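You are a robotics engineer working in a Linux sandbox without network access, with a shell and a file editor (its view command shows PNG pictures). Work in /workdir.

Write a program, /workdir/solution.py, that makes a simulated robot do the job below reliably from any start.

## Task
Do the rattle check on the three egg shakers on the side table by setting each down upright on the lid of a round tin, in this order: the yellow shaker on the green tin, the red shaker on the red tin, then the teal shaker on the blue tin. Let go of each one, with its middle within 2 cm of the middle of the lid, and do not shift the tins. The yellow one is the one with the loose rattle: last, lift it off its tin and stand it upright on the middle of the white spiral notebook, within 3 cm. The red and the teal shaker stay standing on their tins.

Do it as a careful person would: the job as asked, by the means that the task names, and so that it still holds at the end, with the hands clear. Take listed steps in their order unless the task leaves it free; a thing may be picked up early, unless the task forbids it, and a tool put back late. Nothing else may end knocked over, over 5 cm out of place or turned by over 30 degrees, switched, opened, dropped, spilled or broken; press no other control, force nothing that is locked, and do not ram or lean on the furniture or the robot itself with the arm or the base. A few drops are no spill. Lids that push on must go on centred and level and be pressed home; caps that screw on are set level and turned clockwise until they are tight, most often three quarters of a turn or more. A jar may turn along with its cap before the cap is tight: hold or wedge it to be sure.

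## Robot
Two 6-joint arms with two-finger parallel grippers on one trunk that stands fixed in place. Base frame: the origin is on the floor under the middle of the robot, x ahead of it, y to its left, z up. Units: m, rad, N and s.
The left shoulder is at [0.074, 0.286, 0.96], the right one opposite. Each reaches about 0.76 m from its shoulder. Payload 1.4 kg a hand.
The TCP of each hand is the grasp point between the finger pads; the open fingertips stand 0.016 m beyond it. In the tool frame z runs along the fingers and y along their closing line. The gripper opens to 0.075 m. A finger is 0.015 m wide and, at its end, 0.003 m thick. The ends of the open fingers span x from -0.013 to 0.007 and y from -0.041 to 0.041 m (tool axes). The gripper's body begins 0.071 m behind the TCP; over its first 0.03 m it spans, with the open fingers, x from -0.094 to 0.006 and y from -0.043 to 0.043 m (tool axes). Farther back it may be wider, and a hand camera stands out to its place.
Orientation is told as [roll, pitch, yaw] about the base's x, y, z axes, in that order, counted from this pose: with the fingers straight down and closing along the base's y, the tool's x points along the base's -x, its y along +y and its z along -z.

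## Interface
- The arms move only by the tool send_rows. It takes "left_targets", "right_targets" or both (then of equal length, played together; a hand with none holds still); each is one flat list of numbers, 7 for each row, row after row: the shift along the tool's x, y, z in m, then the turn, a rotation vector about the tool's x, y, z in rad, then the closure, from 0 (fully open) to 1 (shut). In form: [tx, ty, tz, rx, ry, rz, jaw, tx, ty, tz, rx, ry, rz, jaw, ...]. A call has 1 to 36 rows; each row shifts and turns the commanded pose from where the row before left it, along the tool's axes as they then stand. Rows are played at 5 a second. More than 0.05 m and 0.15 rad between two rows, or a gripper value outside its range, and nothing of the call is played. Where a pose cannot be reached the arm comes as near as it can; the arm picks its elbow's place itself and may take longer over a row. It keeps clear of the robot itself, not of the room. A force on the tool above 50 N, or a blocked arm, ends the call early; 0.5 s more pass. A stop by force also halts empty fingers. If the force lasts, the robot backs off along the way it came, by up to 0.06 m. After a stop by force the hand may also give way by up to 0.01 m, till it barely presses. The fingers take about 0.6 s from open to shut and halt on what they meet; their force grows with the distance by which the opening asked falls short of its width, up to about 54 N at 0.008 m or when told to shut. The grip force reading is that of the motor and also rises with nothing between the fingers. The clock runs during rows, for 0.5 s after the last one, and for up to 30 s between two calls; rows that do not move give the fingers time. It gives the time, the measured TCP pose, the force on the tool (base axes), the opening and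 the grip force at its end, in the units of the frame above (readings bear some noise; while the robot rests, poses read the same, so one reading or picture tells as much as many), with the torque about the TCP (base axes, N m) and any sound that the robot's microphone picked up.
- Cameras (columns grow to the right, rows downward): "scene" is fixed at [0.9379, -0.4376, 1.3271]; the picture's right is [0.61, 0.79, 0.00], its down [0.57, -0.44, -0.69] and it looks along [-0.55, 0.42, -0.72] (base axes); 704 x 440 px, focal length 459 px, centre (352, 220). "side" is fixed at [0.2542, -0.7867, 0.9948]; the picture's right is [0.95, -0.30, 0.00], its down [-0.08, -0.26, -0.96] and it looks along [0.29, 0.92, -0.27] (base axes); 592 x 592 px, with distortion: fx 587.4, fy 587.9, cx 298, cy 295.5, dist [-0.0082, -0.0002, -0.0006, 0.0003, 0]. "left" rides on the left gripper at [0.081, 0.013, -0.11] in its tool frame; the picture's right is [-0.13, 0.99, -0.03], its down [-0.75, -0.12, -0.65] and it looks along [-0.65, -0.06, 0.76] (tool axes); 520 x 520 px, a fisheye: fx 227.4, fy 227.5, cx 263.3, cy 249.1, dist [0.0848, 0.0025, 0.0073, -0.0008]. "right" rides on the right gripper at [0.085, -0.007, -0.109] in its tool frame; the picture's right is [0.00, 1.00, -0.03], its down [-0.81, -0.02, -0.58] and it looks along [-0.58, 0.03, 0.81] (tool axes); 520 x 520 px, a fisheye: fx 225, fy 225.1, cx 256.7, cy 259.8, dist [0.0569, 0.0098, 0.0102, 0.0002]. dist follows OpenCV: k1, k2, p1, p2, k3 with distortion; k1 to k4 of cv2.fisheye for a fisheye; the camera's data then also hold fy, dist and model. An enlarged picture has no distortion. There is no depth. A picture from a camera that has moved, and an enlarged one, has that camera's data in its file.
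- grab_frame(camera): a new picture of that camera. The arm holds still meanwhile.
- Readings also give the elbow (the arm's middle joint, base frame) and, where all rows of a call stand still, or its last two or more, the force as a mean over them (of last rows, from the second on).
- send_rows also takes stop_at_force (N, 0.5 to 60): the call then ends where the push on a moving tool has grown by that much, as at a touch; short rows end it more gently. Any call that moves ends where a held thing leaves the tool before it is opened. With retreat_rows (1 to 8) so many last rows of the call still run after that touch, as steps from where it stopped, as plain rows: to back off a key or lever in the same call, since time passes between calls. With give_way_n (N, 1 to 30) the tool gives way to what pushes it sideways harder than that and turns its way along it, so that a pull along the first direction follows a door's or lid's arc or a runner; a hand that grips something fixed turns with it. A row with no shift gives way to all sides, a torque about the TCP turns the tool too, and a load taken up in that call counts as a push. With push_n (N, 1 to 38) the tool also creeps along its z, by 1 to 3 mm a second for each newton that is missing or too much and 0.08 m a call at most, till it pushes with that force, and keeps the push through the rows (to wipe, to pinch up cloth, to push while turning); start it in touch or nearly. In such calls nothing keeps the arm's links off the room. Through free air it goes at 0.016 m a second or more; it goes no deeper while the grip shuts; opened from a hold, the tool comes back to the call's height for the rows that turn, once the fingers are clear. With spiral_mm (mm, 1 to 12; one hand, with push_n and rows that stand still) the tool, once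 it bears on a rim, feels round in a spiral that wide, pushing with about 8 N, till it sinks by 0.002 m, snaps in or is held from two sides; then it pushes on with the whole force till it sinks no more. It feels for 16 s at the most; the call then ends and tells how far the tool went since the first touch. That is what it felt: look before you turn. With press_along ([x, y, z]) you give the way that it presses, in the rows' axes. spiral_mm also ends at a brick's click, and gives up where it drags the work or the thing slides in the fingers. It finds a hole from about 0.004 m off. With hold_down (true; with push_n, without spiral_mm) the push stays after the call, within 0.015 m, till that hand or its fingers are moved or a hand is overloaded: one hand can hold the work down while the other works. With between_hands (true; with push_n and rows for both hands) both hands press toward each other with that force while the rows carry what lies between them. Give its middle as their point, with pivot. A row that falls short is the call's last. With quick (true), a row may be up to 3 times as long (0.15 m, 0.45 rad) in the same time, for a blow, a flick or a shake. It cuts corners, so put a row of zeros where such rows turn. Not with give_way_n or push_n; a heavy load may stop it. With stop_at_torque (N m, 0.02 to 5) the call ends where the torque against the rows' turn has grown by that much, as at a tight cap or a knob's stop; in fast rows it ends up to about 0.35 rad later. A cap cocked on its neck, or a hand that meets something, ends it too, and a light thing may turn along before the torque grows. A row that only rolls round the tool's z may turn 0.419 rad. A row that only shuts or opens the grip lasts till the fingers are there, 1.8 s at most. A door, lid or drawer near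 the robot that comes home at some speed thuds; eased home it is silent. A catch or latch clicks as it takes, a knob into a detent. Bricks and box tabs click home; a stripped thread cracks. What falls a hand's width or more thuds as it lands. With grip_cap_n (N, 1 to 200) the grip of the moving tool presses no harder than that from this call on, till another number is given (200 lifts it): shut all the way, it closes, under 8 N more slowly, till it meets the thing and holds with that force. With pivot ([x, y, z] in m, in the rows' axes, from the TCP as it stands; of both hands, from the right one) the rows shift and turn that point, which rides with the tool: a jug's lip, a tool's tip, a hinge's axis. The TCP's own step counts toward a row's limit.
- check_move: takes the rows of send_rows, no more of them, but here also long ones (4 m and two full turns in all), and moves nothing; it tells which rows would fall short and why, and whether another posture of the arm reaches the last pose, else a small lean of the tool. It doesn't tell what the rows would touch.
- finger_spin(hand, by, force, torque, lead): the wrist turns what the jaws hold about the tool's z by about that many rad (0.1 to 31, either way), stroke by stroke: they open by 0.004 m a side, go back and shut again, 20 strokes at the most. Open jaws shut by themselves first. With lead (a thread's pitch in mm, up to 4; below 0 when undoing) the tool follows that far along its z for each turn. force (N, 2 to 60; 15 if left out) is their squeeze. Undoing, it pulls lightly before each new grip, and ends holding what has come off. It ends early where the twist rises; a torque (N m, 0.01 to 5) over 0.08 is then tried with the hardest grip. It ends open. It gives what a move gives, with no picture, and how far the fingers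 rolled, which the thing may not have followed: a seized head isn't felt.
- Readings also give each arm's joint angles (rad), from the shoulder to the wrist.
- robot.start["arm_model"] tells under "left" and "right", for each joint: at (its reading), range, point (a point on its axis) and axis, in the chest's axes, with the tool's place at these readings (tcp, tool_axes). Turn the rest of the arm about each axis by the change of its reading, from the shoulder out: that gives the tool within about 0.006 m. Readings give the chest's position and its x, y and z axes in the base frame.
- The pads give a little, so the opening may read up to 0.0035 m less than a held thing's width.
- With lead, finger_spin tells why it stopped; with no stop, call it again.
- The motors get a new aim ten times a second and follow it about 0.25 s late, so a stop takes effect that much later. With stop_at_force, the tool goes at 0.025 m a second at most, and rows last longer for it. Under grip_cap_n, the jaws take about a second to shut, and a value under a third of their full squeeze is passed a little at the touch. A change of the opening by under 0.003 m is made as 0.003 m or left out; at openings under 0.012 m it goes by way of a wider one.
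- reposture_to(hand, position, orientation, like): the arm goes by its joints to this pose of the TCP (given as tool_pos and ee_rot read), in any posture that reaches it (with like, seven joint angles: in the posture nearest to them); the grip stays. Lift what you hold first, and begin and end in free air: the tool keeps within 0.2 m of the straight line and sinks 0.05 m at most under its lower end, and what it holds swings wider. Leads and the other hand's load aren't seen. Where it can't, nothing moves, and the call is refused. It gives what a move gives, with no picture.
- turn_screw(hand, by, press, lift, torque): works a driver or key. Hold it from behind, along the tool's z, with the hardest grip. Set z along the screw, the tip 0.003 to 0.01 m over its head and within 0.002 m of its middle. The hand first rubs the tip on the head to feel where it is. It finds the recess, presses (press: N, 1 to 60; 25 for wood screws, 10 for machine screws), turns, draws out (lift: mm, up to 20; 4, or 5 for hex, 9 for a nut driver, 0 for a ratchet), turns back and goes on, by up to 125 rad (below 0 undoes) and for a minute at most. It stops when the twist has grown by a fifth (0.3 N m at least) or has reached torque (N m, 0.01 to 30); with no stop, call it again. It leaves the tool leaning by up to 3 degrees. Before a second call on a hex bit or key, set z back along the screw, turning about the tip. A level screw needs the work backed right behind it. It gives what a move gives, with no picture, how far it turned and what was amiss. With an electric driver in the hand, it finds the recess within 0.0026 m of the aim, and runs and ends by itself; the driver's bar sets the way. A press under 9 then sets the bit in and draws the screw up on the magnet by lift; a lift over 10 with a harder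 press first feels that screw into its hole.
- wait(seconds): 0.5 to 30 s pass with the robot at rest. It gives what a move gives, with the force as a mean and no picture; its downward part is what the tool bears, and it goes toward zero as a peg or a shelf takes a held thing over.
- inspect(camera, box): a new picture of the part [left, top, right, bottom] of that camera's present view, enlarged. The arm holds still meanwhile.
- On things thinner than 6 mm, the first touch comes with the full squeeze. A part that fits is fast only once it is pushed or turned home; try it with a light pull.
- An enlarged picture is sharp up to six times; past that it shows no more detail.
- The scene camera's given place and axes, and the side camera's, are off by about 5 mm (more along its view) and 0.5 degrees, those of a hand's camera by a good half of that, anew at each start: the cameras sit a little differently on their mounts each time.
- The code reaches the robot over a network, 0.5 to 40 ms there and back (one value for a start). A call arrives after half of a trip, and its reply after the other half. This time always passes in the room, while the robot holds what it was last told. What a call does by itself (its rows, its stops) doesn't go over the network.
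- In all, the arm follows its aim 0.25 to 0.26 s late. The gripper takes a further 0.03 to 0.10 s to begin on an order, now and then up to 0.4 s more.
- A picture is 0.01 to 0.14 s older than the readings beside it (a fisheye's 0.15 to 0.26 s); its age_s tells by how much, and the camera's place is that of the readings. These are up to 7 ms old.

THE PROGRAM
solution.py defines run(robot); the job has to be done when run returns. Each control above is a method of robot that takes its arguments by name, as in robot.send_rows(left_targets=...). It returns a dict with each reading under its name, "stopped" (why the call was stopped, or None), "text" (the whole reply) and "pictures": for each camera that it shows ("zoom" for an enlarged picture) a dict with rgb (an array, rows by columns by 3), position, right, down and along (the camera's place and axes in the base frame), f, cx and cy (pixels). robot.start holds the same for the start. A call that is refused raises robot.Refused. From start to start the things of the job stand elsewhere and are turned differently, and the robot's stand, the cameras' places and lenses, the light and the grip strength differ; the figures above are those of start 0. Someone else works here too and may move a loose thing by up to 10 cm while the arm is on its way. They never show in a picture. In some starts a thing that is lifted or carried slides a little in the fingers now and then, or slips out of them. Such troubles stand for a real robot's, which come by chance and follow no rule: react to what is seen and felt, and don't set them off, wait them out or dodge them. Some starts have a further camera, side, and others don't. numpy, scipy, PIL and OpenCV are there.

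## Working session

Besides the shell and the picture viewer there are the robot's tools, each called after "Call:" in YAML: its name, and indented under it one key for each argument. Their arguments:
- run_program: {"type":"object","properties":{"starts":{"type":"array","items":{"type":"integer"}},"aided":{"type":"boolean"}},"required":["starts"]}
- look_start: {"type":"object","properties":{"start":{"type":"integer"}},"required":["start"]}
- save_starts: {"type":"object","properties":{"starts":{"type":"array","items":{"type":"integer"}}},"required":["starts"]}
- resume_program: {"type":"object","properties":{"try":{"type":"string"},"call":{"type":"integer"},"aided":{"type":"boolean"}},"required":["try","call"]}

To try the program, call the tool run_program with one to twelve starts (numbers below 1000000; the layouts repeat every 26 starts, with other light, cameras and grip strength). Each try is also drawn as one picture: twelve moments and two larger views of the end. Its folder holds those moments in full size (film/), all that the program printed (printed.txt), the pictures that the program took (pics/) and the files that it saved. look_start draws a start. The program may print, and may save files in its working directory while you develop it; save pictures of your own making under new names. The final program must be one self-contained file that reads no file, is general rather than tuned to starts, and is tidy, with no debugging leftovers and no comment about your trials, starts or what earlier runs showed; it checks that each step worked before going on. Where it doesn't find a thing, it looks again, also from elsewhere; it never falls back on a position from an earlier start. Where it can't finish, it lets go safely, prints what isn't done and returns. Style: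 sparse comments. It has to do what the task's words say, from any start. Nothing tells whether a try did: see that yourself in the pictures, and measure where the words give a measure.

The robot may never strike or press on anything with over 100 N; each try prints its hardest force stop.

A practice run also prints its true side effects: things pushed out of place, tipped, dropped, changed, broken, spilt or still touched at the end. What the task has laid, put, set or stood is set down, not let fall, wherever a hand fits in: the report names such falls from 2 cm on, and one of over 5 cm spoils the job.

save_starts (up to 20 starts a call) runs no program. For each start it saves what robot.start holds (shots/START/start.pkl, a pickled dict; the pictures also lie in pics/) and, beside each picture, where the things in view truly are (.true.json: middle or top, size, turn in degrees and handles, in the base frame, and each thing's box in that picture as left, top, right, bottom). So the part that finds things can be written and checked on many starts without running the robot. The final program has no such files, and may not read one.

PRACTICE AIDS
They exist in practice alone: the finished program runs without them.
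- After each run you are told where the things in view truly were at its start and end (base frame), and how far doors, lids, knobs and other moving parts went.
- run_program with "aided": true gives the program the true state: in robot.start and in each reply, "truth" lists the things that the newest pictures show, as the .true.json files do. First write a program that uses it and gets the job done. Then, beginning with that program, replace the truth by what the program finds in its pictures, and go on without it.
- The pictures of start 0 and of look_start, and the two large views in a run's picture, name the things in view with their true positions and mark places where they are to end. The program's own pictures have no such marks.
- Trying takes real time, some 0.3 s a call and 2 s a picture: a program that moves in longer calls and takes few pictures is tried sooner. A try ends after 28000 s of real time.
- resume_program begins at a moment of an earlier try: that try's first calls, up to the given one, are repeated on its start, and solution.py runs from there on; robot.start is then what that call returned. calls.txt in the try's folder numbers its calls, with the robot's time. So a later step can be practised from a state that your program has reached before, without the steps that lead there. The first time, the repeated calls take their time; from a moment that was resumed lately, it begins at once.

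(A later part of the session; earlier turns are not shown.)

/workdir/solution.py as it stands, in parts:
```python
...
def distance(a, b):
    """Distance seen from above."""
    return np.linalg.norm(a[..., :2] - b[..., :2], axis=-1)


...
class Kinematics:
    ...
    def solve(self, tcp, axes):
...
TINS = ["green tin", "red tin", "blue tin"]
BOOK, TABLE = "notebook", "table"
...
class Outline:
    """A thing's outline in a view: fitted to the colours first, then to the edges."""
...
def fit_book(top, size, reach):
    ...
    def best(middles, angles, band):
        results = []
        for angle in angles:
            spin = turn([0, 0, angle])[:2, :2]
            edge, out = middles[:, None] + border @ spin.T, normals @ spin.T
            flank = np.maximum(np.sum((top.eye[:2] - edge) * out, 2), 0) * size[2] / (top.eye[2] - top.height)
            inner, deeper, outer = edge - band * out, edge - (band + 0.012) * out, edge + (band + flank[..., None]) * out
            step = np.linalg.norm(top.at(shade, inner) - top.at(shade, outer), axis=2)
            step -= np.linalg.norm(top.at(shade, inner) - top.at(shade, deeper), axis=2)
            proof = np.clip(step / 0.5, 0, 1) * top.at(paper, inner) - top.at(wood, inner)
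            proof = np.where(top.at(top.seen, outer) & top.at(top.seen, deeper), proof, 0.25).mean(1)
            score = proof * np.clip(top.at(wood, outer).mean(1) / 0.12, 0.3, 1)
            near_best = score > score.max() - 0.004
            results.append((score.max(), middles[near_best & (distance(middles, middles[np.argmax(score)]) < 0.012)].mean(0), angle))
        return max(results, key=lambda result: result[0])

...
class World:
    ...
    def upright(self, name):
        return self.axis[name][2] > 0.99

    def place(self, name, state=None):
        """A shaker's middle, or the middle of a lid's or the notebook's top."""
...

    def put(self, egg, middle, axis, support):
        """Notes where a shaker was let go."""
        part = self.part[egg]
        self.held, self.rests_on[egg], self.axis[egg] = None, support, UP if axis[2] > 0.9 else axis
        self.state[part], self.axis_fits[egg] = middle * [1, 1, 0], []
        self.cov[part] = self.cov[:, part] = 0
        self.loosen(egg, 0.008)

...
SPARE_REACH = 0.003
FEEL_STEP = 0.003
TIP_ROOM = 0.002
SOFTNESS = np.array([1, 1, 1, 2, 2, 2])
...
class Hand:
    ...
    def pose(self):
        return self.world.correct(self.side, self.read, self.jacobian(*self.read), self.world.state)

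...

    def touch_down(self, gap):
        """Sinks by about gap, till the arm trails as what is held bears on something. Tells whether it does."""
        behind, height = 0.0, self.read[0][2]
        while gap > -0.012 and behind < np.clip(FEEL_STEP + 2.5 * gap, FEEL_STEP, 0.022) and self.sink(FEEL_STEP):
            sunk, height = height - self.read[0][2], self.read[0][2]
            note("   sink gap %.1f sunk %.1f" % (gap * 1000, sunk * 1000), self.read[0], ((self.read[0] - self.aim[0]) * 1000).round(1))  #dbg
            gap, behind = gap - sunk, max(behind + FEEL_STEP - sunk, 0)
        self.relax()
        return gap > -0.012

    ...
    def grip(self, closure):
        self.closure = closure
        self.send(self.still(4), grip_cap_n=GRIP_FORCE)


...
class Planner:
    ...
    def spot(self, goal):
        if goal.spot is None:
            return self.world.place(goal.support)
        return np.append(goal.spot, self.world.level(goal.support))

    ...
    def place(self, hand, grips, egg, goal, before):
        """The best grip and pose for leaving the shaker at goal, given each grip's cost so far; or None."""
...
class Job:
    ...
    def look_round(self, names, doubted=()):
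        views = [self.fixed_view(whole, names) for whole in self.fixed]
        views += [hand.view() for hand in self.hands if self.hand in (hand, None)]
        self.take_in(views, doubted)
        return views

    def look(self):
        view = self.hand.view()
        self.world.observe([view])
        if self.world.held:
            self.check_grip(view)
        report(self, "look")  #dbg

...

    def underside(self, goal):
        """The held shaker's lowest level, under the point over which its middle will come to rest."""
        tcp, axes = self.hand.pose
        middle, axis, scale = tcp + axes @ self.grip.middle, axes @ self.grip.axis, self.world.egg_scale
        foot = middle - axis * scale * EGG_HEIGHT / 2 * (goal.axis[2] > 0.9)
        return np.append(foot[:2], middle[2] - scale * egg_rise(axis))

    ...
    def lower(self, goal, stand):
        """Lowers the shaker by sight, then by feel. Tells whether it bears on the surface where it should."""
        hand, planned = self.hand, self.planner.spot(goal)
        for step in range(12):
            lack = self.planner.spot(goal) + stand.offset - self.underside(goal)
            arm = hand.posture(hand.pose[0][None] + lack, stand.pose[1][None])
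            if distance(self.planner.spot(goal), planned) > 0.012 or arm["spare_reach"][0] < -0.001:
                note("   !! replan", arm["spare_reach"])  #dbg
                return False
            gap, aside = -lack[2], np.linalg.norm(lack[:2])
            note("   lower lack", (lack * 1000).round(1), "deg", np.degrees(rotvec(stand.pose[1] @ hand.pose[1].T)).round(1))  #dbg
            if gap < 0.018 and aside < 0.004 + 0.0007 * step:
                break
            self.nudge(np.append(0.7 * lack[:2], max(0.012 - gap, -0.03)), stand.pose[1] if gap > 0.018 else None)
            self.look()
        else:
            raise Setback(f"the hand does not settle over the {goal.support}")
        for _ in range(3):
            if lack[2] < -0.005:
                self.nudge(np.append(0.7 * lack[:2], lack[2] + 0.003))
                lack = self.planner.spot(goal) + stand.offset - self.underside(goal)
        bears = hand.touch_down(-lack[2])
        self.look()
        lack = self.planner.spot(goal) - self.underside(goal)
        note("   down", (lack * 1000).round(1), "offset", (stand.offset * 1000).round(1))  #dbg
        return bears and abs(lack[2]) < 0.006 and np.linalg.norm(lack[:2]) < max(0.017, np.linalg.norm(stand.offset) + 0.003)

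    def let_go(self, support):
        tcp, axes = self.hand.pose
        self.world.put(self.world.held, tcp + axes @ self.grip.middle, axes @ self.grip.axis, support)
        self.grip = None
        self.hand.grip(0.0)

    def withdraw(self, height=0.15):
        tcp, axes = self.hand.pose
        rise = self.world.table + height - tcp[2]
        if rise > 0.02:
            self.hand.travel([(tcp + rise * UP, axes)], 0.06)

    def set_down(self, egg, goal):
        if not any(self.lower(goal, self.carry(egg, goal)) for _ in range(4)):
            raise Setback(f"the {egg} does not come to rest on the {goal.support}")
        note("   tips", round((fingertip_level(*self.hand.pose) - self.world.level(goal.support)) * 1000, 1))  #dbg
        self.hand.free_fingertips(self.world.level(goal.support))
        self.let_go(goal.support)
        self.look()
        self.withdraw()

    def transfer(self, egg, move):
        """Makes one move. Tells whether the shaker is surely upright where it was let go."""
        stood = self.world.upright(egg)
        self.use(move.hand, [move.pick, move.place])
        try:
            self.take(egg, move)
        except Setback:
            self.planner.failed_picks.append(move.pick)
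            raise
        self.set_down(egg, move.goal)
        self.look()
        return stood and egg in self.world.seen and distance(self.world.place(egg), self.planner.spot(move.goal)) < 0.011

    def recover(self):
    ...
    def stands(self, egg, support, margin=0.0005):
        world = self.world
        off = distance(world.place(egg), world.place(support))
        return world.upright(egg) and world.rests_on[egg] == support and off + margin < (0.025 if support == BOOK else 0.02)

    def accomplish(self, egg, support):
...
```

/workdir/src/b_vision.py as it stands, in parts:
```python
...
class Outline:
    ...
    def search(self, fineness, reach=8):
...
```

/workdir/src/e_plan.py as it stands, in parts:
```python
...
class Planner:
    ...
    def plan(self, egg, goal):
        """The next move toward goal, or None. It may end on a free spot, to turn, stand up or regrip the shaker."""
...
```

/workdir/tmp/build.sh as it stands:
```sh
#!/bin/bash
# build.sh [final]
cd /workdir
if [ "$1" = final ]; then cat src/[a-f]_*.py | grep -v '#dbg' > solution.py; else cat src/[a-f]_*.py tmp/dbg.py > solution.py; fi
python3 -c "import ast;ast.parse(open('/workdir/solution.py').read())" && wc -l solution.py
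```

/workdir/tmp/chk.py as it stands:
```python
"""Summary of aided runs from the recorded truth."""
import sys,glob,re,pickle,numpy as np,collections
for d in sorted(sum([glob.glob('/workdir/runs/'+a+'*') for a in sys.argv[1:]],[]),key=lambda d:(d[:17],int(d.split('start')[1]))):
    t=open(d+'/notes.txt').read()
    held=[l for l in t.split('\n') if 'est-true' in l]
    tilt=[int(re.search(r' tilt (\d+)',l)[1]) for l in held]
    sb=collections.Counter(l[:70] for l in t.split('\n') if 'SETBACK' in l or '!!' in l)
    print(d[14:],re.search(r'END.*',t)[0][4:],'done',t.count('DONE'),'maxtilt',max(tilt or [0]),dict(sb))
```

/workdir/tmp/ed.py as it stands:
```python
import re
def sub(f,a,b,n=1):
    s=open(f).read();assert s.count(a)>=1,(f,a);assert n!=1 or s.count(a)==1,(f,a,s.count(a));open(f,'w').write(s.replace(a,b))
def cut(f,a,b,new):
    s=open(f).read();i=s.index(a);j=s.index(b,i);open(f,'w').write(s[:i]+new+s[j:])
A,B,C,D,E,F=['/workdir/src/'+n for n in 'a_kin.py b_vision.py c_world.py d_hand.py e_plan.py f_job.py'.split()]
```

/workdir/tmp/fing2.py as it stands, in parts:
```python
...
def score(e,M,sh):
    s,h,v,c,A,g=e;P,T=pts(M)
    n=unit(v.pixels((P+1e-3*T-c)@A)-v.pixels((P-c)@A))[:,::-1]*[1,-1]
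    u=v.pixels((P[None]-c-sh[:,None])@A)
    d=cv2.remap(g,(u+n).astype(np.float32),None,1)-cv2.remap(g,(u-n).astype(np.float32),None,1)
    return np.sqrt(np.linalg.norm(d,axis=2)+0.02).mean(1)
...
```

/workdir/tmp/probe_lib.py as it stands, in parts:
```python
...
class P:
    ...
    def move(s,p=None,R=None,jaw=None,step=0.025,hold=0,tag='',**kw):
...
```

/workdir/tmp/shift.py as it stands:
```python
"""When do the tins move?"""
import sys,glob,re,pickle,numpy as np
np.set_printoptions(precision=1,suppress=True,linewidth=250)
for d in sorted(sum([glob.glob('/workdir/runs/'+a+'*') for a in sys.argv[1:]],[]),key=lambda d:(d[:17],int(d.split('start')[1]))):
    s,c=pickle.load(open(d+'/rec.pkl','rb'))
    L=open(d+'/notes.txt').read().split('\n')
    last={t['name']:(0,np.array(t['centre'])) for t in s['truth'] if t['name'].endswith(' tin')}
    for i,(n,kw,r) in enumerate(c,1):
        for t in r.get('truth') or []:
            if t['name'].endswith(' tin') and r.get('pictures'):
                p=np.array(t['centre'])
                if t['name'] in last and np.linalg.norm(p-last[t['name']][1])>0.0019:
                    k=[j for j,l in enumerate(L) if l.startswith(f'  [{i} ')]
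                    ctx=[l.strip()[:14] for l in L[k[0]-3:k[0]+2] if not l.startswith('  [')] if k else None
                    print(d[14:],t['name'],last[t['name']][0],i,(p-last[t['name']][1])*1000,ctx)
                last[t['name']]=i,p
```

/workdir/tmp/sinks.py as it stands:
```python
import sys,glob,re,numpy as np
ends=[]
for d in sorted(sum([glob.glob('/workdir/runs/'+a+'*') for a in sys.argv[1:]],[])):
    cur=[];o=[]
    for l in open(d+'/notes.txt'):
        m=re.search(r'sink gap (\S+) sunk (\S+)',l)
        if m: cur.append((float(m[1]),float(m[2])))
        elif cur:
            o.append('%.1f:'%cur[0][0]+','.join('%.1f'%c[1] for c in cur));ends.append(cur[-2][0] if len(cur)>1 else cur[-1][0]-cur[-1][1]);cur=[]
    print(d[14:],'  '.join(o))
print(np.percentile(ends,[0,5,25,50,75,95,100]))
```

```bash
cd /workdir && python3 - <<'EOF'
import sys;sys.path.insert(0,'tmp')
from ed import *
sub(F,"def underside(self, goal):","def underside(self):")
sub(F,"EGG_HEIGHT / 2 * (goal.axis[2] > 0.9)\n        return np.append(foot","EGG_HEIGHT / 2 * (axis[2] > 0.9)\n        return np.append(foot")
sub(F,"self.underside(goal)","self.underside()",n=3)
sub(F,'''        tcp, axes = self.hand.pose
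        self.world.put(self.world.held, tcp + axes @ self.grip.middle, axes @ self.grip.axis, support)
''','''        self.world.put(self.world.held, self.underside(), self.hand.pose[1] @ self.grip.axis, support)
''')
sub(F,'''        self.let_go(goal.support)
        self.look()
        self.withdraw()
''','''        self.let_go(goal.support)
        left_at = self.world.place(egg)
        self.look()
        self.withdraw()
        return left_at
''')
sub(F,'''        self.set_down(egg, move.goal)
        self.look()
        return stood and egg in self.world.seen and distance(self.world.place(egg), self.planner.spot(move.goal)) < 0.011
''','''        left_at = self.set_down(egg, move.goal)
        self.look()
        if egg not in self.world.seen or distance(self.world.place(egg), self.planner.spot(move.goal)) > 0.011:
            self.look_round([egg])
        return stood and egg in self.world.seen and distance(self.world.place(egg), left_at) < 0.01
''')
sub(C,'''    def put(self, egg, middle, axis, support):''','''    def put(self, egg, spot, axis, support):''')
sub(C,"= middle * [1, 1, 0], []","= spot * [1, 1, 0], []")
EOF
tmp/build.sh final; awk 'length>120{print FILENAME": "FNR": "length}' solution.py; python3 -m pyflakes solution.py 2>&1 | head; tmp/build.sh
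```

```text
1601 solution.py
solution.py: 377: 132
solution.py: 518: 121
solution.py: 547: 121
solution.py: 554: 133
solution.py: 904: 123
solution.py: 1095: 122
solution.py: 1271: 121
solution.py: 1440: 121
solution.py: 1492: 125
solution.py: 1552: 124
python3.13: No module named pyflakes
1672 solution.py
```

```bash
cd /workdir && for f in src/*.py; do awk -v f=$f 'length>120 && !/#dbg/{print f":"FNR": "$0}' $f; done; cat > tmp/unused.py <<'EOF'
import ast,re,collections
src=open('/workdir/solution.py').read()
t=ast.parse(src)
defs=set()
for n in ast.walk(t):
    if isinstance(n,(ast.FunctionDef,ast.ClassDef)): defs.add(n.name)
    if isinstance(n,ast.Name) and isinstance(n.ctx,ast.Store): defs.add(n.id)
    if isinstance(n,ast.Attribute) and isinstance(n.ctx,ast.Store): defs.add(n.attr)
    if isinstance(n,(ast.Import,ast.ImportFrom)):
        for a in n.names: defs.add(a.asname or a.name)
loads=collections.Counter()
for n in ast.walk(t):
    if isinstance(n,ast.Name) and isinstance(n.ctx,ast.Load): loads[n.id]+=1
    if isinstance(n,ast.Attribute) and isinstance(n.ctx,ast.Load): loads[n.attr]+=1
print('never loaded',sorted(d for d in defs if not loads[d]))
for f in ast.walk(t):
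    if isinstance(f,ast.FunctionDef):
        st={n.id for n in ast.walk(f) if isinstance(n,ast.Name) and isinstance(n.ctx,ast.Store)}|{a.arg for a in f.args.args}
        ld={n.id for n in ast.walk(f) if isinstance(n,ast.Name) and isinstance(n.ctx,ast.Load)}
        u=st-ld-{'_','self'}
        if u: print(f.name,u)
EOF
tmp/build.sh final; python3 tmp/unused.py
```

```text
src/b_vision.py:274:             score += 1.5 * np.clip(ridge / 0.08, 0, 1)[np.arange(self.COUNT), np.floor(moves @ design.T).astype(int) + span].mean(1)
src/b_vision.py:415:         column, row = np.moveaxis(np.clip(np.rint((xy - self.corner) / self.cell), 0, len(layer) - 1).astype(int), -1, 0)
src/b_vision.py:444:             inner, deeper, outer = edge - band * out, edge - (band + 0.012) * out, edge + (band + flank[..., None]) * out
src/b_vision.py:451:             results.append((score.max(), middles[near_best & (distance(middles, middles[np.argmax(score)]) < 0.012)].mean(0), angle))
src/d_hand.py:52:         return self.kinematics.solve(tcp.reshape(-1, 3), axes.reshape(-1, 3, 3))["jacobian"].reshape(*tcp.shape[:-1], 6, 6)
src/e_plan.py:79:                           + (np.maximum(beyond.max(1) + 0.015, 0) / 0.016) ** 3 + 22 * np.clip(in_wall / 0.008, 0, 1) ** 2
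src/f_job.py:3: STEPS = [("yellow shaker", "green tin"), ("red shaker", "red tin"), ("teal shaker", "blue tin"), ("yellow shaker", BOOK)]
src/f_job.py:177:             outline = Outline(view, egg, (self.grip.middle + slide * across - eye) @ axes / scale, self.grip.axis @ axes)
src/f_job.py:233:         return bears and abs(lack[2]) < 0.006 and np.linalg.norm(lack[:2]) < max(0.017, np.linalg.norm(stand.offset) + 0.003)
src/f_job.py:294:         return world.upright(egg) and world.rests_on[egg] == support and off + margin < (0.025 if support == BOOK else 0.02)
1601 solution.py
never loaded ['_', '__init__', 'run']
```

```bash
cd /workdir && python3 - <<'EOF'
import sys;sys.path.insert(0,'tmp')
from ed import *
sub(B,'''            score += 1.5 * np.clip(ridge / 0.08, 0, 1)[np.arange(self.COUNT), np.floor(moves @ design.T).astype(int) + span].mean(1)
''','''            on_ring = np.floor(moves @ design.T).astype(int) + span
            score += 1.5 * np.clip(ridge / 0.08, 0, 1)[np.arange(self.COUNT), on_ring].mean(1)
''')
sub(B,'''        column, row = np.moveaxis(np.clip(np.rint((xy - self.corner) / self.cell), 0, len(layer) - 1).astype(int), -1, 0)
        return layer[row, column]
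''','''        cells = np.clip(np.rint((xy - self.corner) / self.cell), 0, len(layer) - 1).astype(int)
        return layer[cells[..., 1], cells[..., 0]]
''')
sub(B,'''            inner, deeper, outer = edge - band * out, edge - (band + 0.012) * out, edge + (band + flank[..., None]) * out
''','''            inner, deeper, outer = (edge + way * out for way in (-band, -band - 0.012, band + flank[..., None]))
''')
sub(B,'''            near_best = score > score.max() - 0.004
            results.append((score.max(), middles[near_best & (distance(middles, middles[np.argmax(score)]) < 0.012)].mean(0), angle))
''','''            near_best = (score > score.max() - 0.004) & (distance(middles, middles[np.argmax(score)]) < 0.012)
            results.append((score.max(), middles[near_best].mean(0), angle))
''')
sub(D,'''        return self.kinematics.solve(tcp.reshape(-1, 3), axes.reshape(-1, 3, 3))["jacobian"].reshape(*tcp.shape[:-1], 6, 6)
''','''        arm = self.kinematics.solve(tcp.reshape(-1, 3), axes.reshape(-1, 3, 3))
        return arm["jacobian"].reshape(*tcp.shape[:-1], 6, 6)
''')
sub(E,'''0.016) ** 3 + 22 * np.clip(in_wall''','''0.016) ** 3
                          + 22 * np.clip(in_wall''')
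sub(F,'''("teal shaker", "blue tin"), ("yellow shaker", BOOK)]''','''("teal shaker", "blue tin"),
         ("yellow shaker", BOOK)]''')
sub(F,'''            outline = Outline(view, egg, (self.grip.middle + slide * across - eye) @ axes / scale, self.grip.axis @ axes)
''','''            seed = (self.grip.middle + slide * across - eye) @ axes / scale
            outline = Outline(view, egg, seed, self.grip.axis @ axes)
''')
sub(F,'''        return bears and abs(lack[2]) < 0.006 and np.linalg.norm(lack[:2]) < max(0.017, np.linalg.norm(stand.offset) + 0.003)
''','''        allowed = max(0.017, np.linalg.norm(stand.offset) + 0.003)
        return bears and abs(lack[2]) < 0.006 and np.linalg.norm(lack[:2]) < allowed
''')
sub(F,'''        off = distance(world.place(egg), world.place(support))
        return world.upright(egg) and world.rests_on[egg] == support and off + margin < (0.025 if support == BOOK else 0.02)
''','''        off, allowed = distance(world.place(egg), world.place(support)), 0.025 if support == BOOK else 0.02
        return world.upright(egg) and world.rests_on[egg] == support and off + margin < allowed
''')
s=open(A).read()
open(A,'w').write('"""Stands three egg shakers on their tins, then the yellow one on the notebook."""\n'+s)
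EOF
tmp/build.sh final; awk 'length>120{print FILENAME": "FNR": "length}' solution.py; grep -n "#" solution.py; tmp/build.sh; cp -r src tmp/src_v11
```

```text
1608 solution.py
107:# Shapes at scale 1, as (radius, height) rings about a shaker's middle and a lid's top.
306:        if self.colour == "red":  # its shadow is reddish too
366:            own[self.normals[:, 1] > 0.6] = 0  # seen so flat, a lid mirrors the room
577:# A shaker rests on its foot or on one of the two widest bands of its side, unless it leans on something.
1029:# Where on the pads a shaker's widest ring may sit, and at what cost: the fingertips give more reach and room.
1031:# Where room or reach is short, a shaker may be set on the rim of its foot, and a little before its spot.
1679 solution.py
```

Call:
run_program:
  starts: [127,59,41,49,75,101]
  aided: true

```text
start 127: the program ran to its end; ended at 165 s after 144 calls; force stops 0; side effects: none; picture: runs/024_start127/film.png
truly, at the start (base frame, m): egg shaker middle [0.574, -0.133, 0.641], turned 39.0 degrees; flux tin middle [0.643, -0.104, 0.623], turned 97.0 degrees; egg shaker middle [0.69, -0.323, 0.641], turned 115.0 degrees; tip cleaner tin middle [0.738, -0.133, 0.623], turned 51.0 degrees; egg shaker middle [0.601, 0.082, 0.641], turned -113.0 degrees; fader grease tin middle [0.705, 0.029, 0.623], turned -127.0 degrees; spiral notebook middle [0.439, -0.023, 0.618], turned 122.0 degrees
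truly, at the end (base frame, m): egg shaker middle [0.436, -0.022, 0.653], turned 54.0 degrees; flux tin middle [0.642, -0.104, 0.623], turned 97.0 degrees; egg shaker middle [0.73, -0.134, 0.663], turned 126.0 degrees; tip cleaner tin middle [0.741, -0.132, 0.623], turned 51.0 degrees; egg shaker middle [0.698, 0.031, 0.663], turned -119.0 degrees; fader grease tin middle [0.707, 0.029, 0.623], turned -127.0 degrees; spiral notebook middle [0.439, -0.023, 0.618], turned 122.0 degrees
truly, parts that move: booth microphone plug latch turns from 0 (shut) to 11 (open) degrees: -0 at the start, -0 to -0 on the way, -0 at the end

start 59: the program ran to its end; ended at 135 s after 117 calls; force stops 0; side effects: none; picture: runs/024_start59/film.png
truly, at the start (base frame, m): egg shaker middle [0.528, -0.088, 0.636], turned -32.0 degrees; flux tin middle [0.593, 0.006, 0.619], turned -58.0 degrees; egg shaker middle [0.611, -0.186, 0.636], turned -46.0 degrees; tip cleaner tin middle [0.694, -0.093, 0.619], turned -39.0 degrees; egg shaker middle [0.569, 0.196, 0.636], turned -42.0 degrees; fader grease tin middle [0.677, 0.111, 0.619], turned -42.0 degrees; spiral notebook middle [0.44, 0.064, 0.614], turned -38.0 degrees
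truly, at the end (base frame, m): egg shaker middle [0.429, 0.06, 0.649], turned -12.0 degrees; flux tin middle [0.593, 0.008, 0.619], turned -58.0 degrees; egg shaker middle [0.694, -0.091, 0.659], turned -42.0 degrees; tip cleaner tin middle [0.697, -0.092, 0.619], turned -39.0 degrees; egg shaker middle [0.675, 0.111, 0.659], turned -47.0 degrees; fader grease tin middle [0.677, 0.111, 0.619], turned -42.0 degrees; spiral notebook middle [0.44, 0.064, 0.614], turned -38.0 degrees

start 41: the program ran to its end; ended at 143 s after 118 calls; force stops 0; side effects: none; picture: runs/024_start41/film.png
truly, at the start (base frame, m): egg shaker middle [0.571, -0.168, 0.648], turned 173.0 degrees; flux tin middle [0.65, -0.093, 0.63], turned -174.0 degrees; egg shaker middle [0.675, -0.302, 0.648], turned -13.0 degrees; tip cleaner tin middle [0.724, -0.204, 0.63], turned -85.0 degrees; egg shaker middle [0.597, 0.135, 0.648], turned -44.0 degrees; fader grease tin middle [0.71, 0.014, 0.63], turned 18.0 degrees; spiral notebook middle [0.466, 0.027, 0.625], turned -44.0 degrees
truly, at the end (base frame, m): egg shaker middle [0.464, 0.023, 0.661], turned -118.0 degrees; flux tin middle [0.651, -0.093, 0.63], turned -174.0 degrees; egg shaker middle [0.718, -0.205, 0.672], turned -3.0 degrees; tip cleaner tin middle [0.724, -0.204, 0.63], turned -85.0 degrees; egg shaker middle [0.704, 0.016, 0.672], turned -45.0 degrees; fader grease tin middle [0.713, 0.012, 0.63], turned 18.0 degrees; spiral notebook middle [0.466, 0.027, 0.625], turned -44.0 degrees
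truly, parts that move: booth microphone plug latch turns from 0 (shut) to 11 (open) degrees: -0 at the start, -0 to -0 on the way, -0 at the end

start 49: the program ran to its end; ended at 146 s after 124 calls; force stops 0; side effects: none; picture: runs/024_start49/film.png
truly, at the start (base frame, m): egg shaker middle [0.574, -0.133, 0.641], turned 39.0 degrees; flux tin middle [0.643, -0.104, 0.623], turned 97.0 degrees; egg shaker middle [0.69, -0.323, 0.641], turned 115.0 degrees; tip cleaner tin middle [0.738, -0.133, 0.623], turned 51.0 degrees; egg shaker middle [0.601, 0.082, 0.641], turned -113.0 degrees; fader grease tin middle [0.705, 0.029, 0.623], turned -127.0 degrees; spiral notebook middle [0.439, -0.023, 0.618], turned 122.0 degrees
truly, at the end (base frame, m): egg shaker middle [0.436, -0.027, 0.653], turned 53.0 degrees; flux tin middle [0.643, -0.104, 0.623], turned 97.0 degrees; egg shaker middle [0.727, -0.137, 0.663], turned 130.0 degrees; tip cleaner tin middle [0.738, -0.133, 0.623], turned 51.0 degrees; egg shaker middle [0.698, 0.033, 0.663], turned -113.0 degrees; fader grease tin middle [0.705, 0.029, 0.623], turned -127.0 degrees; spiral notebook middle [0.439, -0.023, 0.618], turned 122.0 degrees
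truly, parts that move: booth microphone plug latch turns from 0 (shut) to 11 (open) degrees: -0 at the start, -0 to -0 on the way, -0 at the end

start 75: the program ran to its end; ended at 136 s after 112 calls; force stops 0; side effects: none; picture: runs/024_start75/film.png
truly, at the start (base frame, m): egg shaker middle [0.574, -0.133, 0.641], turned 39.0 degrees; flux tin middle [0.643, -0.104, 0.623], turned 97.0 degrees; egg shaker middle [0.69, -0.323, 0.641], turned 115.0 degrees; tip cleaner tin middle [0.738, -0.133, 0.623], turned 51.0 degrees; egg shaker middle [0.601, 0.082, 0.641], turned -113.0 degrees; fader grease tin middle [0.705, 0.029, 0.623], turned -127.0 degrees; spiral notebook middle [0.439, -0.023, 0.618], turned 122.0 degrees
truly, at the end (base frame, m): egg shaker middle [0.435, -0.026, 0.653], turned 54.0 degrees; flux tin middle [0.643, -0.104, 0.623], turned 97.0 degrees; egg shaker middle [0.725, -0.136, 0.663], turned 125.0 degrees; tip cleaner tin middle [0.738, -0.133, 0.623], turned 51.0 degrees; egg shaker middle [0.699, 0.032, 0.663], turned -113.0 degrees; fader grease tin middle [0.705, 0.029, 0.623], turned -127.0 degrees; spiral notebook middle [0.439, -0.023, 0.618], turned 122.0 degrees
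truly, parts that move: booth microphone plug latch turns from 0 (shut) to 11 (open) degrees: -0 at the start, -0 to -0 on the way, -0 at the end

start 101: the program ran to its end; ended at 172 s after 154 calls; force stops 0; side effects: none; picture: runs/024_start101/film.png
truly, at the start (base frame, m): egg shaker middle [0.574, -0.133, 0.641], turned 39.0 degrees; flux tin middle [0.643, -0.104, 0.623], turned 97.0 degrees; egg shaker middle [0.69, -0.323, 0.641], turned 115.0 degrees; tip cleaner tin middle [0.738, -0.133, 0.623], turned 51.0 degrees; egg shaker middle [0.601, 0.082, 0.641], turned -113.0 degrees; fader grease tin middle [0.705, 0.029, 0.623], turned -127.0 degrees; spiral notebook middle [0.439, -0.023, 0.618], turned 122.0 degrees
truly, at the end (base frame, m): egg shaker middle [0.438, -0.025, 0.653], turned 54.0 degrees; flux tin middle [0.643, -0.104, 0.623], turned 97.0 degrees; egg shaker middle [0.735, -0.133, 0.663], turned 130.0 degrees; tip cleaner tin middle [0.739, -0.133, 0.623], turned 50.0 degrees; egg shaker middle [0.697, 0.036, 0.663], turned -118.0 degrees; fader grease tin middle [0.705, 0.029, 0.623], turned -127.0 degrees; spiral notebook middle [0.439, -0.023, 0.618], turned 122.0 degrees
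truly, parts that move: booth microphone plug latch turns from 0 (shut) to 11 (open) degrees: -0 at the start, -0 to -0 on the way, -0 at the end
```

```bash
cd /workdir && python3 tmp/chk.py 024; python3 tmp/shift.py 024; python3 tmp/sinks.py 024; grep -E "SETBACK|found|PLAN|!!|DONE" runs/024_start127/notes.txt runs/024_start101/notes.txt | cut -c1-220
```

```text
024_start41 time 142.5 calls 118 cpu 22 done 4 maxtilt 7 {'SETBACK the yellow shaker is no longer as it was': 1}
024_start49 time 145.8 calls 124 cpu 18 done 4 maxtilt 6 {}
024_start59 time 135.1 calls 117 cpu 17 done 4 maxtilt 9 {}
024_start75 time 136.1 calls 112 cpu 18 done 4 maxtilt 6 {}
024_start101 time 172.2 calls 154 cpu 25 done 4 maxtilt 6 {}
024_start127 time 164.9 calls 144 cpu 21 done 4 maxtilt 6 {}
024_start41 fader grease tin 75 80 [ 3. -2.  0.] ['sink gap 0.5 s', 'sink gap 0.4 s', 'held 0.83 0.36', 'down [ 6.5 -2.']
024_start59 tip cleaner tin 44 50 [3. 1. 0.] ['sink gap 2.5 s', 'sink gap 0.7 s', 'held 0.71 0.44', 'down [ 1.1 -1.']
024_start127 flux tin 63 66 [-2.  0.  0.] ['take lack [-2.', 'held 0.75 0.35', 'route 2.2 [arr']
024_start127 tip cleaner tin 72 77 [2. 1. 0.] ['sink gap 1.1 s', 'sink gap -0.4 ', 'held 0.74 0.31', 'down [ 6.5  1.']
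024_start127 fader grease tin 101 107 [2. 0. 0.] ['sink gap 1.5 s', 'sink gap 1.2 s', 'held 0.79 0.36', 'down [ 6.6 -1.']
024_start101 2.3:2.2,0.0  0.8:-0.7,0.4  1.9:2.5,0.1  3.6:3.2,0.4,0.2  3.3:1.4,0.7,0.2
024_start127 1.6:-0.5,2.8  3.6:1.4,1.8,0.3  1.1:1.5,-0.6  3.6:2.1,0.3,0.4  4.2:0.5,2.4,1.1
024_start41 3.3:2.1,1.4,0.2  2.3:2.1,0.3  0.5:0.1,0.5  1.6:0.6,0.4
024_start49 3.2:1.5,0.4,0.6  2.1:0.6,0.3,-0.2  1.3:0.0,1.8  3.7:1.5,2.2,0.2
024_start59 3.2:0.2,2.5,0.3  4.2:1.7,1.8,0.2  2.6:0.4,2.3  3.4:0.4,2.7,0.3
024_start75 1.6:-1.2,2.0  3.9:5.2,-1.1  1.5:0.6,0.2  2.7:2.3,0.1,-0.1
[0.4   0.425 1.35  1.65  2.3   3.525 3.9  ]
runs/024_start127/notes.txt:PLAN yellow shaker green tin None [0. 0. 1.] right tilt 36 place tilt 36 [-4.7  0.   1. ]
runs/024_start127/notes.txt:DONE ('yellow shaker', 'green tin')
runs/024_start127/notes.txt:PLAN red shaker red tin None [0. 0. 1.] right tilt 50 place tilt 56 [-2.3  0.   5.5]
runs/024_start127/notes.txt:PLAN red shaker red tin None [0. 0. 1.] right tilt 56 place tilt 59 [-2.7  0.   6. ]
runs/024_start127/notes.txt:DONE ('red shaker', 'red tin')
runs/024_start127/notes.txt:PLAN teal shaker blue tin None [0. 0. 1.] left tilt 48 place tilt 54 [-5.6  0.   1.8]
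runs/024_start127/notes.txt:DONE ('teal shaker', 'blue tin')
runs/024_start127/notes.txt:PLAN yellow shaker notebook None [0. 0. 1.] right tilt 36 place tilt 36 [-4.7  0.   0.9]
runs/024_start127/notes.txt:DONE ('yellow shaker', 'notebook')
runs/024_start101/notes.txt:PLAN yellow shaker green tin None [0. 0. 1.] right tilt 36 place tilt 36 [-4.6  0.   1. ]
runs/024_start101/notes.txt:DONE ('yellow shaker', 'green tin')
runs/024_start101/notes.txt:PLAN red shaker red tin None [0. 0. 1.] right tilt 50 place tilt 56 [-2.3  0.   5.5]
runs/024_start101/notes.txt:PLAN red shaker red tin None [0. 0. 1.] right tilt 56 place tilt 59 [-2.7  0.   6. ]
runs/024_start101/notes.txt:DONE ('red shaker', 'red tin')
runs/024_start101/notes.txt:PLAN teal shaker blue tin None [0. 0. 1.] left tilt 48 place tilt 54 [-5.6  0.   1.8]
runs/024_start101/notes.txt:DONE ('teal shaker', 'blue tin')
runs/024_start101/notes.txt:PLAN yellow shaker notebook None [0. 0. 1.] right tilt 38 place tilt 38 [-4.9  0.   1.1]
runs/024_start101/notes.txt:DONE ('yellow shaker', 'notebook')
```

```bash
cd /workdir && for s in 127 101; do awk '/PLAN red shaker/{c++} c>=1&&c<=2' runs/024_start$s/notes.txt | awk '/down \[/{p=1} p' | sed -n 1,16p | cut -c1-260; echo; done
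```

```text
   down [12.7  5.  -0.1] offset [-13.6  -3.4   0. ]
   tips 16.3
  [49 t57.5] look ys,rs?,gt? z52 off [6. 1. 3.] dh-0.2 sc 1.030 1.034 | egg [0.724, -0.138, 0.663] tilt 0 up 22.0
  [51 t60.5] look rs?,ys,rt?,bt z152 off [4. 1. 8.] dh2.0 sc 1.026 1.032 | egg [0.724, -0.138, 0.663] tilt 0 up 22.0
   book scene 0.0 None
   book right 0.0 None
  [53 t60.5] all rs?,ys,rt?,bt z152 off [4. 1. 9.] dh2.2 sc 1.028 1.034 | egg [0.724, -0.138, 0.663] tilt 0 up 22.0
   plans [np.float64(12.0), np.float64(25.8)]
PLAN red shaker red tin None [0. 0. 1.] right tilt 56 place tilt 59 [-2.7  0.   6. ]
   route 0.2 [array([ 0.72 , -0.138,  0.152]), array([ 0.722, -0.136,  0.143]), array([ 0.722, -0.136,  0.143])]
  [55 t63.8] look rs?,ys,rt?,bt z148 off [5. 1. 9.] dh2.2 sc 1.028 1.034 | egg [0.724, -0.138, 0.663] tilt 0 up 22.0
   take lack [79.3  0.5 53.5] deg [-0.2  0.3 -0.1]
  [57 t65.5] look rs,rt,ys z116 off [5. 1. 9.] dh2.6 sc 1.027 1.034 | egg [0.724, -0.138, 0.663] tilt 0 up 22.0
   take lack [52.3  0.6 35.2] deg [-0.1 -0.3  0.2]
  [59 t67.3] look rs,gt?,rt,ys z84 off [5. 0. 8.] dh2.9 sc 1.026 1.033 | egg [0.724, -0.138, 0.663] tilt 0 up 22.0
   take lack [25.9  0.7 17.6] deg [ 0.1 -0.2  0.2]

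   down [12.6  2.6 -0.6] offset [-13.6  -3.4   0. ]
   tips 17.9
  [50 t60.4] look ys,rs,gt? z55 off [ 5. -1.  3.] dh-0.3 sc 1.025 1.030 | egg [0.722, -0.137, 0.663] tilt 0 up 22.0
  [52 t63.3] look ys,rs,rt?,bt z150 off [4. 0. 5.] dh0.4 sc 1.024 1.030 | egg [0.722, -0.137, 0.663] tilt 0 up 22.0
   book scene 0.0 None
   book side 0.0 None
   book right 0.0 None
  [55 t63.3] all rs,ys,bt,rt?,gt? z151 off [3. 0. 6.] dh0.4 sc 1.028 1.033 | egg [0.722, -0.137, 0.663] tilt 0 up 22.0
   plans [np.float64(12.3), np.float64(27.3)]
PLAN red shaker red tin None [0. 0. 1.] right tilt 56 place tilt 59 [-2.7  0.   6. ]
   route 0.2 [array([ 0.724, -0.134,  0.151]), array([ 0.721, -0.135,  0.143]), array([ 0.721, -0.135,  0.143])]
  [57 t66.8] look rs?,ys,rt?,bt z149 off [3. 1. 7.] dh0.3 sc 1.028 1.034 | egg [0.722, -0.137, 0.663] tilt 0 up 22.0
   take lack [81.1 -1.3 51.3] deg [-0.1  0.6  0.1]
  [59 t68.5] look rs?,rt?,ys z117 off [3. 2. 7.] dh0.3 sc 1.028 1.034 | egg [0.722, -0.137, 0.663] tilt 0 up 22.0
   take lack [51.8 -1.2 38.3] deg [ 0.1 -0.4  0. ]
  [61 t70.4] look rs,gt?,rt?,ys z88 off [3. 2. 5.] dh0.7 sc 1.028 1.033 | egg [0.722, -0.137, 0.663] tilt 0 up 22.0
```

```bash
cd /workdir && python3 tmp/sinks.py 020 022; grep -h -B3 "sink gap" runs/02[234]*/notes.txt | grep -A2 " look " | grep " look " | awk '{print $4}' | head -0; python3 - <<'EOF'
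import glob,re,numpy as np
rows=[]
for d in sorted(glob.glob('/workdir/runs/02[0234]*')):
    L=open(d+'/notes.txt').read().split('\n')
    for j,l in enumerate(L):
        if l.startswith('PLAN'): plan=l
        if ' look ' in l: last=l
        if 'sink gap' in l and 'sink gap' not in L[j-1]: pre=last
        m=re.search(r'down \[(.*)\] offset',l)
        if m:
            z=float(m[1].split()[2]);sup=plan.split()[3]
            seen=(sup[0]+'t') in pre.split(' look ')[1].split()[0]
            up=re.search(r' up (\S+)',last)
            rows.append((sup,seen,z,float(up[1]) if up else np.nan))
for tin in (True,False):
  for seen in (True,False):
    r=[x for x in rows if (x[0] in('red','green','blue'))==tin and x[1]==seen]
    if r: print(tin,seen,len(r),np.percentile([x[2] for x in r],[0,5,25,50,75,95,100]))
EOF
```

```text
020_start52 2.7:1.5,0.2,-0.1  1.9:-0.5,1.1,0.6  4.9:2.0,2.5,1.6,-0.5  4.0:0.3,2.4,0.1
020_start60 4.5:1.5,2.0,0.8  2.2:0.9,0.4,0.6  2.2:1.8,0.3  2.0:1.2,0.1
020_start67 1.0:0.8,0.4  1.4:1.2,1.0  2.8:-0.2,2.7,0.4  4.3:1.8,2.1,0.3
020_start70 1.9:1.9,0.0  2.0:0.7,1.0  1.8:1.5,0.5  2.3:0.6,2.5,0.9
020_start74 3.5:0.3,2.8,1.0  2.0:0.4,1.1  -2.9:0.4,-2.9  2.1:0.2,0.3,0.3  1.6:1.3,0.4
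020_start75 1.2:0.8,0.2  0.9:-1.7,1.4  2.7:1.2,1.2,-0.5  3.7:0.2,3.4,0.8
022_start100 1.6:0.2,1.2  2.5:-0.4,2.2,0.1  1.3:0.3,0.1  2.6:0.5,0.4,0.3
022_start101 4.5:2.8,0.3,0.7  1.5:-0.1,0.1,0.2  4.7:5.3,-0.3  4.9:1.1,1.9,0.0,0.1
022_start114 1.8:2.0,-0.1  2.3:1.9,0.3  1.2:-0.1,0.1,0.2  1.8:0.8,1.1
022_start130 3.9:1.5,1.6,0.4  2.4:0.2,1.9  4.0:1.0,1.4,1.3  3.5:1.1,1.7,0.2
022_start41 2.8:1.6,0.9,0.2  0.6:-0.8,1.3  -0.5:0.1,0.2  1.8:0.6,0.5
022_start45 4.6:4.3,0.1,0.1  -0.4:0.2,0.4  0.7:-0.8,1.1  2.8:1.5,1.2,0.2
022_start48 3.7:0.8,2.7,0.3  2.1:1.4,0.2  2.5:1.3,0.1,0.0  3.2:1.0,0.2,0.1,0.6
022_start49 2.2:0.2,1.2,0.5  3.5:0.7,2.9,-0.3  1.8:1.1,0.4  3.1:2.1,0.2,0.0
022_start74 2.4:2.4,0.2  4.9:0.5,2.3,2.0  1.4:0.4,0.2  0.5:0.1,0.2  3.5:1.0,0.2,0.3,0.3
022_start86 3.7:1.7,1.9,0.1  3.8:4.6,-0.4  3.7:3.1,1.0,0.0  2.9:1.7,0.4,0.2
022_start88 2.6:0.2,2.8  3.0:1.8,0.6,0.0  3.5:0.8,0.3,1.8  2.4:0.9,0.4,0.5
022_start93 2.2:1.6,0.1,0.2  1.3:0.7,-0.1  0.6:0.2,1.0  2.8:1.6,0.9,0.0
[-2.9    0.365  1.2    1.8    2.4    3.57   4.7  ]
True True 112 [-1.3   -0.945 -0.4   -0.2    0.025  0.445  0.8  ]
True False 1 [0. 0. 0. 0. 0. 0. 0.]
False False 36 [-3.1   -2.2   -1.225 -0.85  -0.6    0.3    1.   ]
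```

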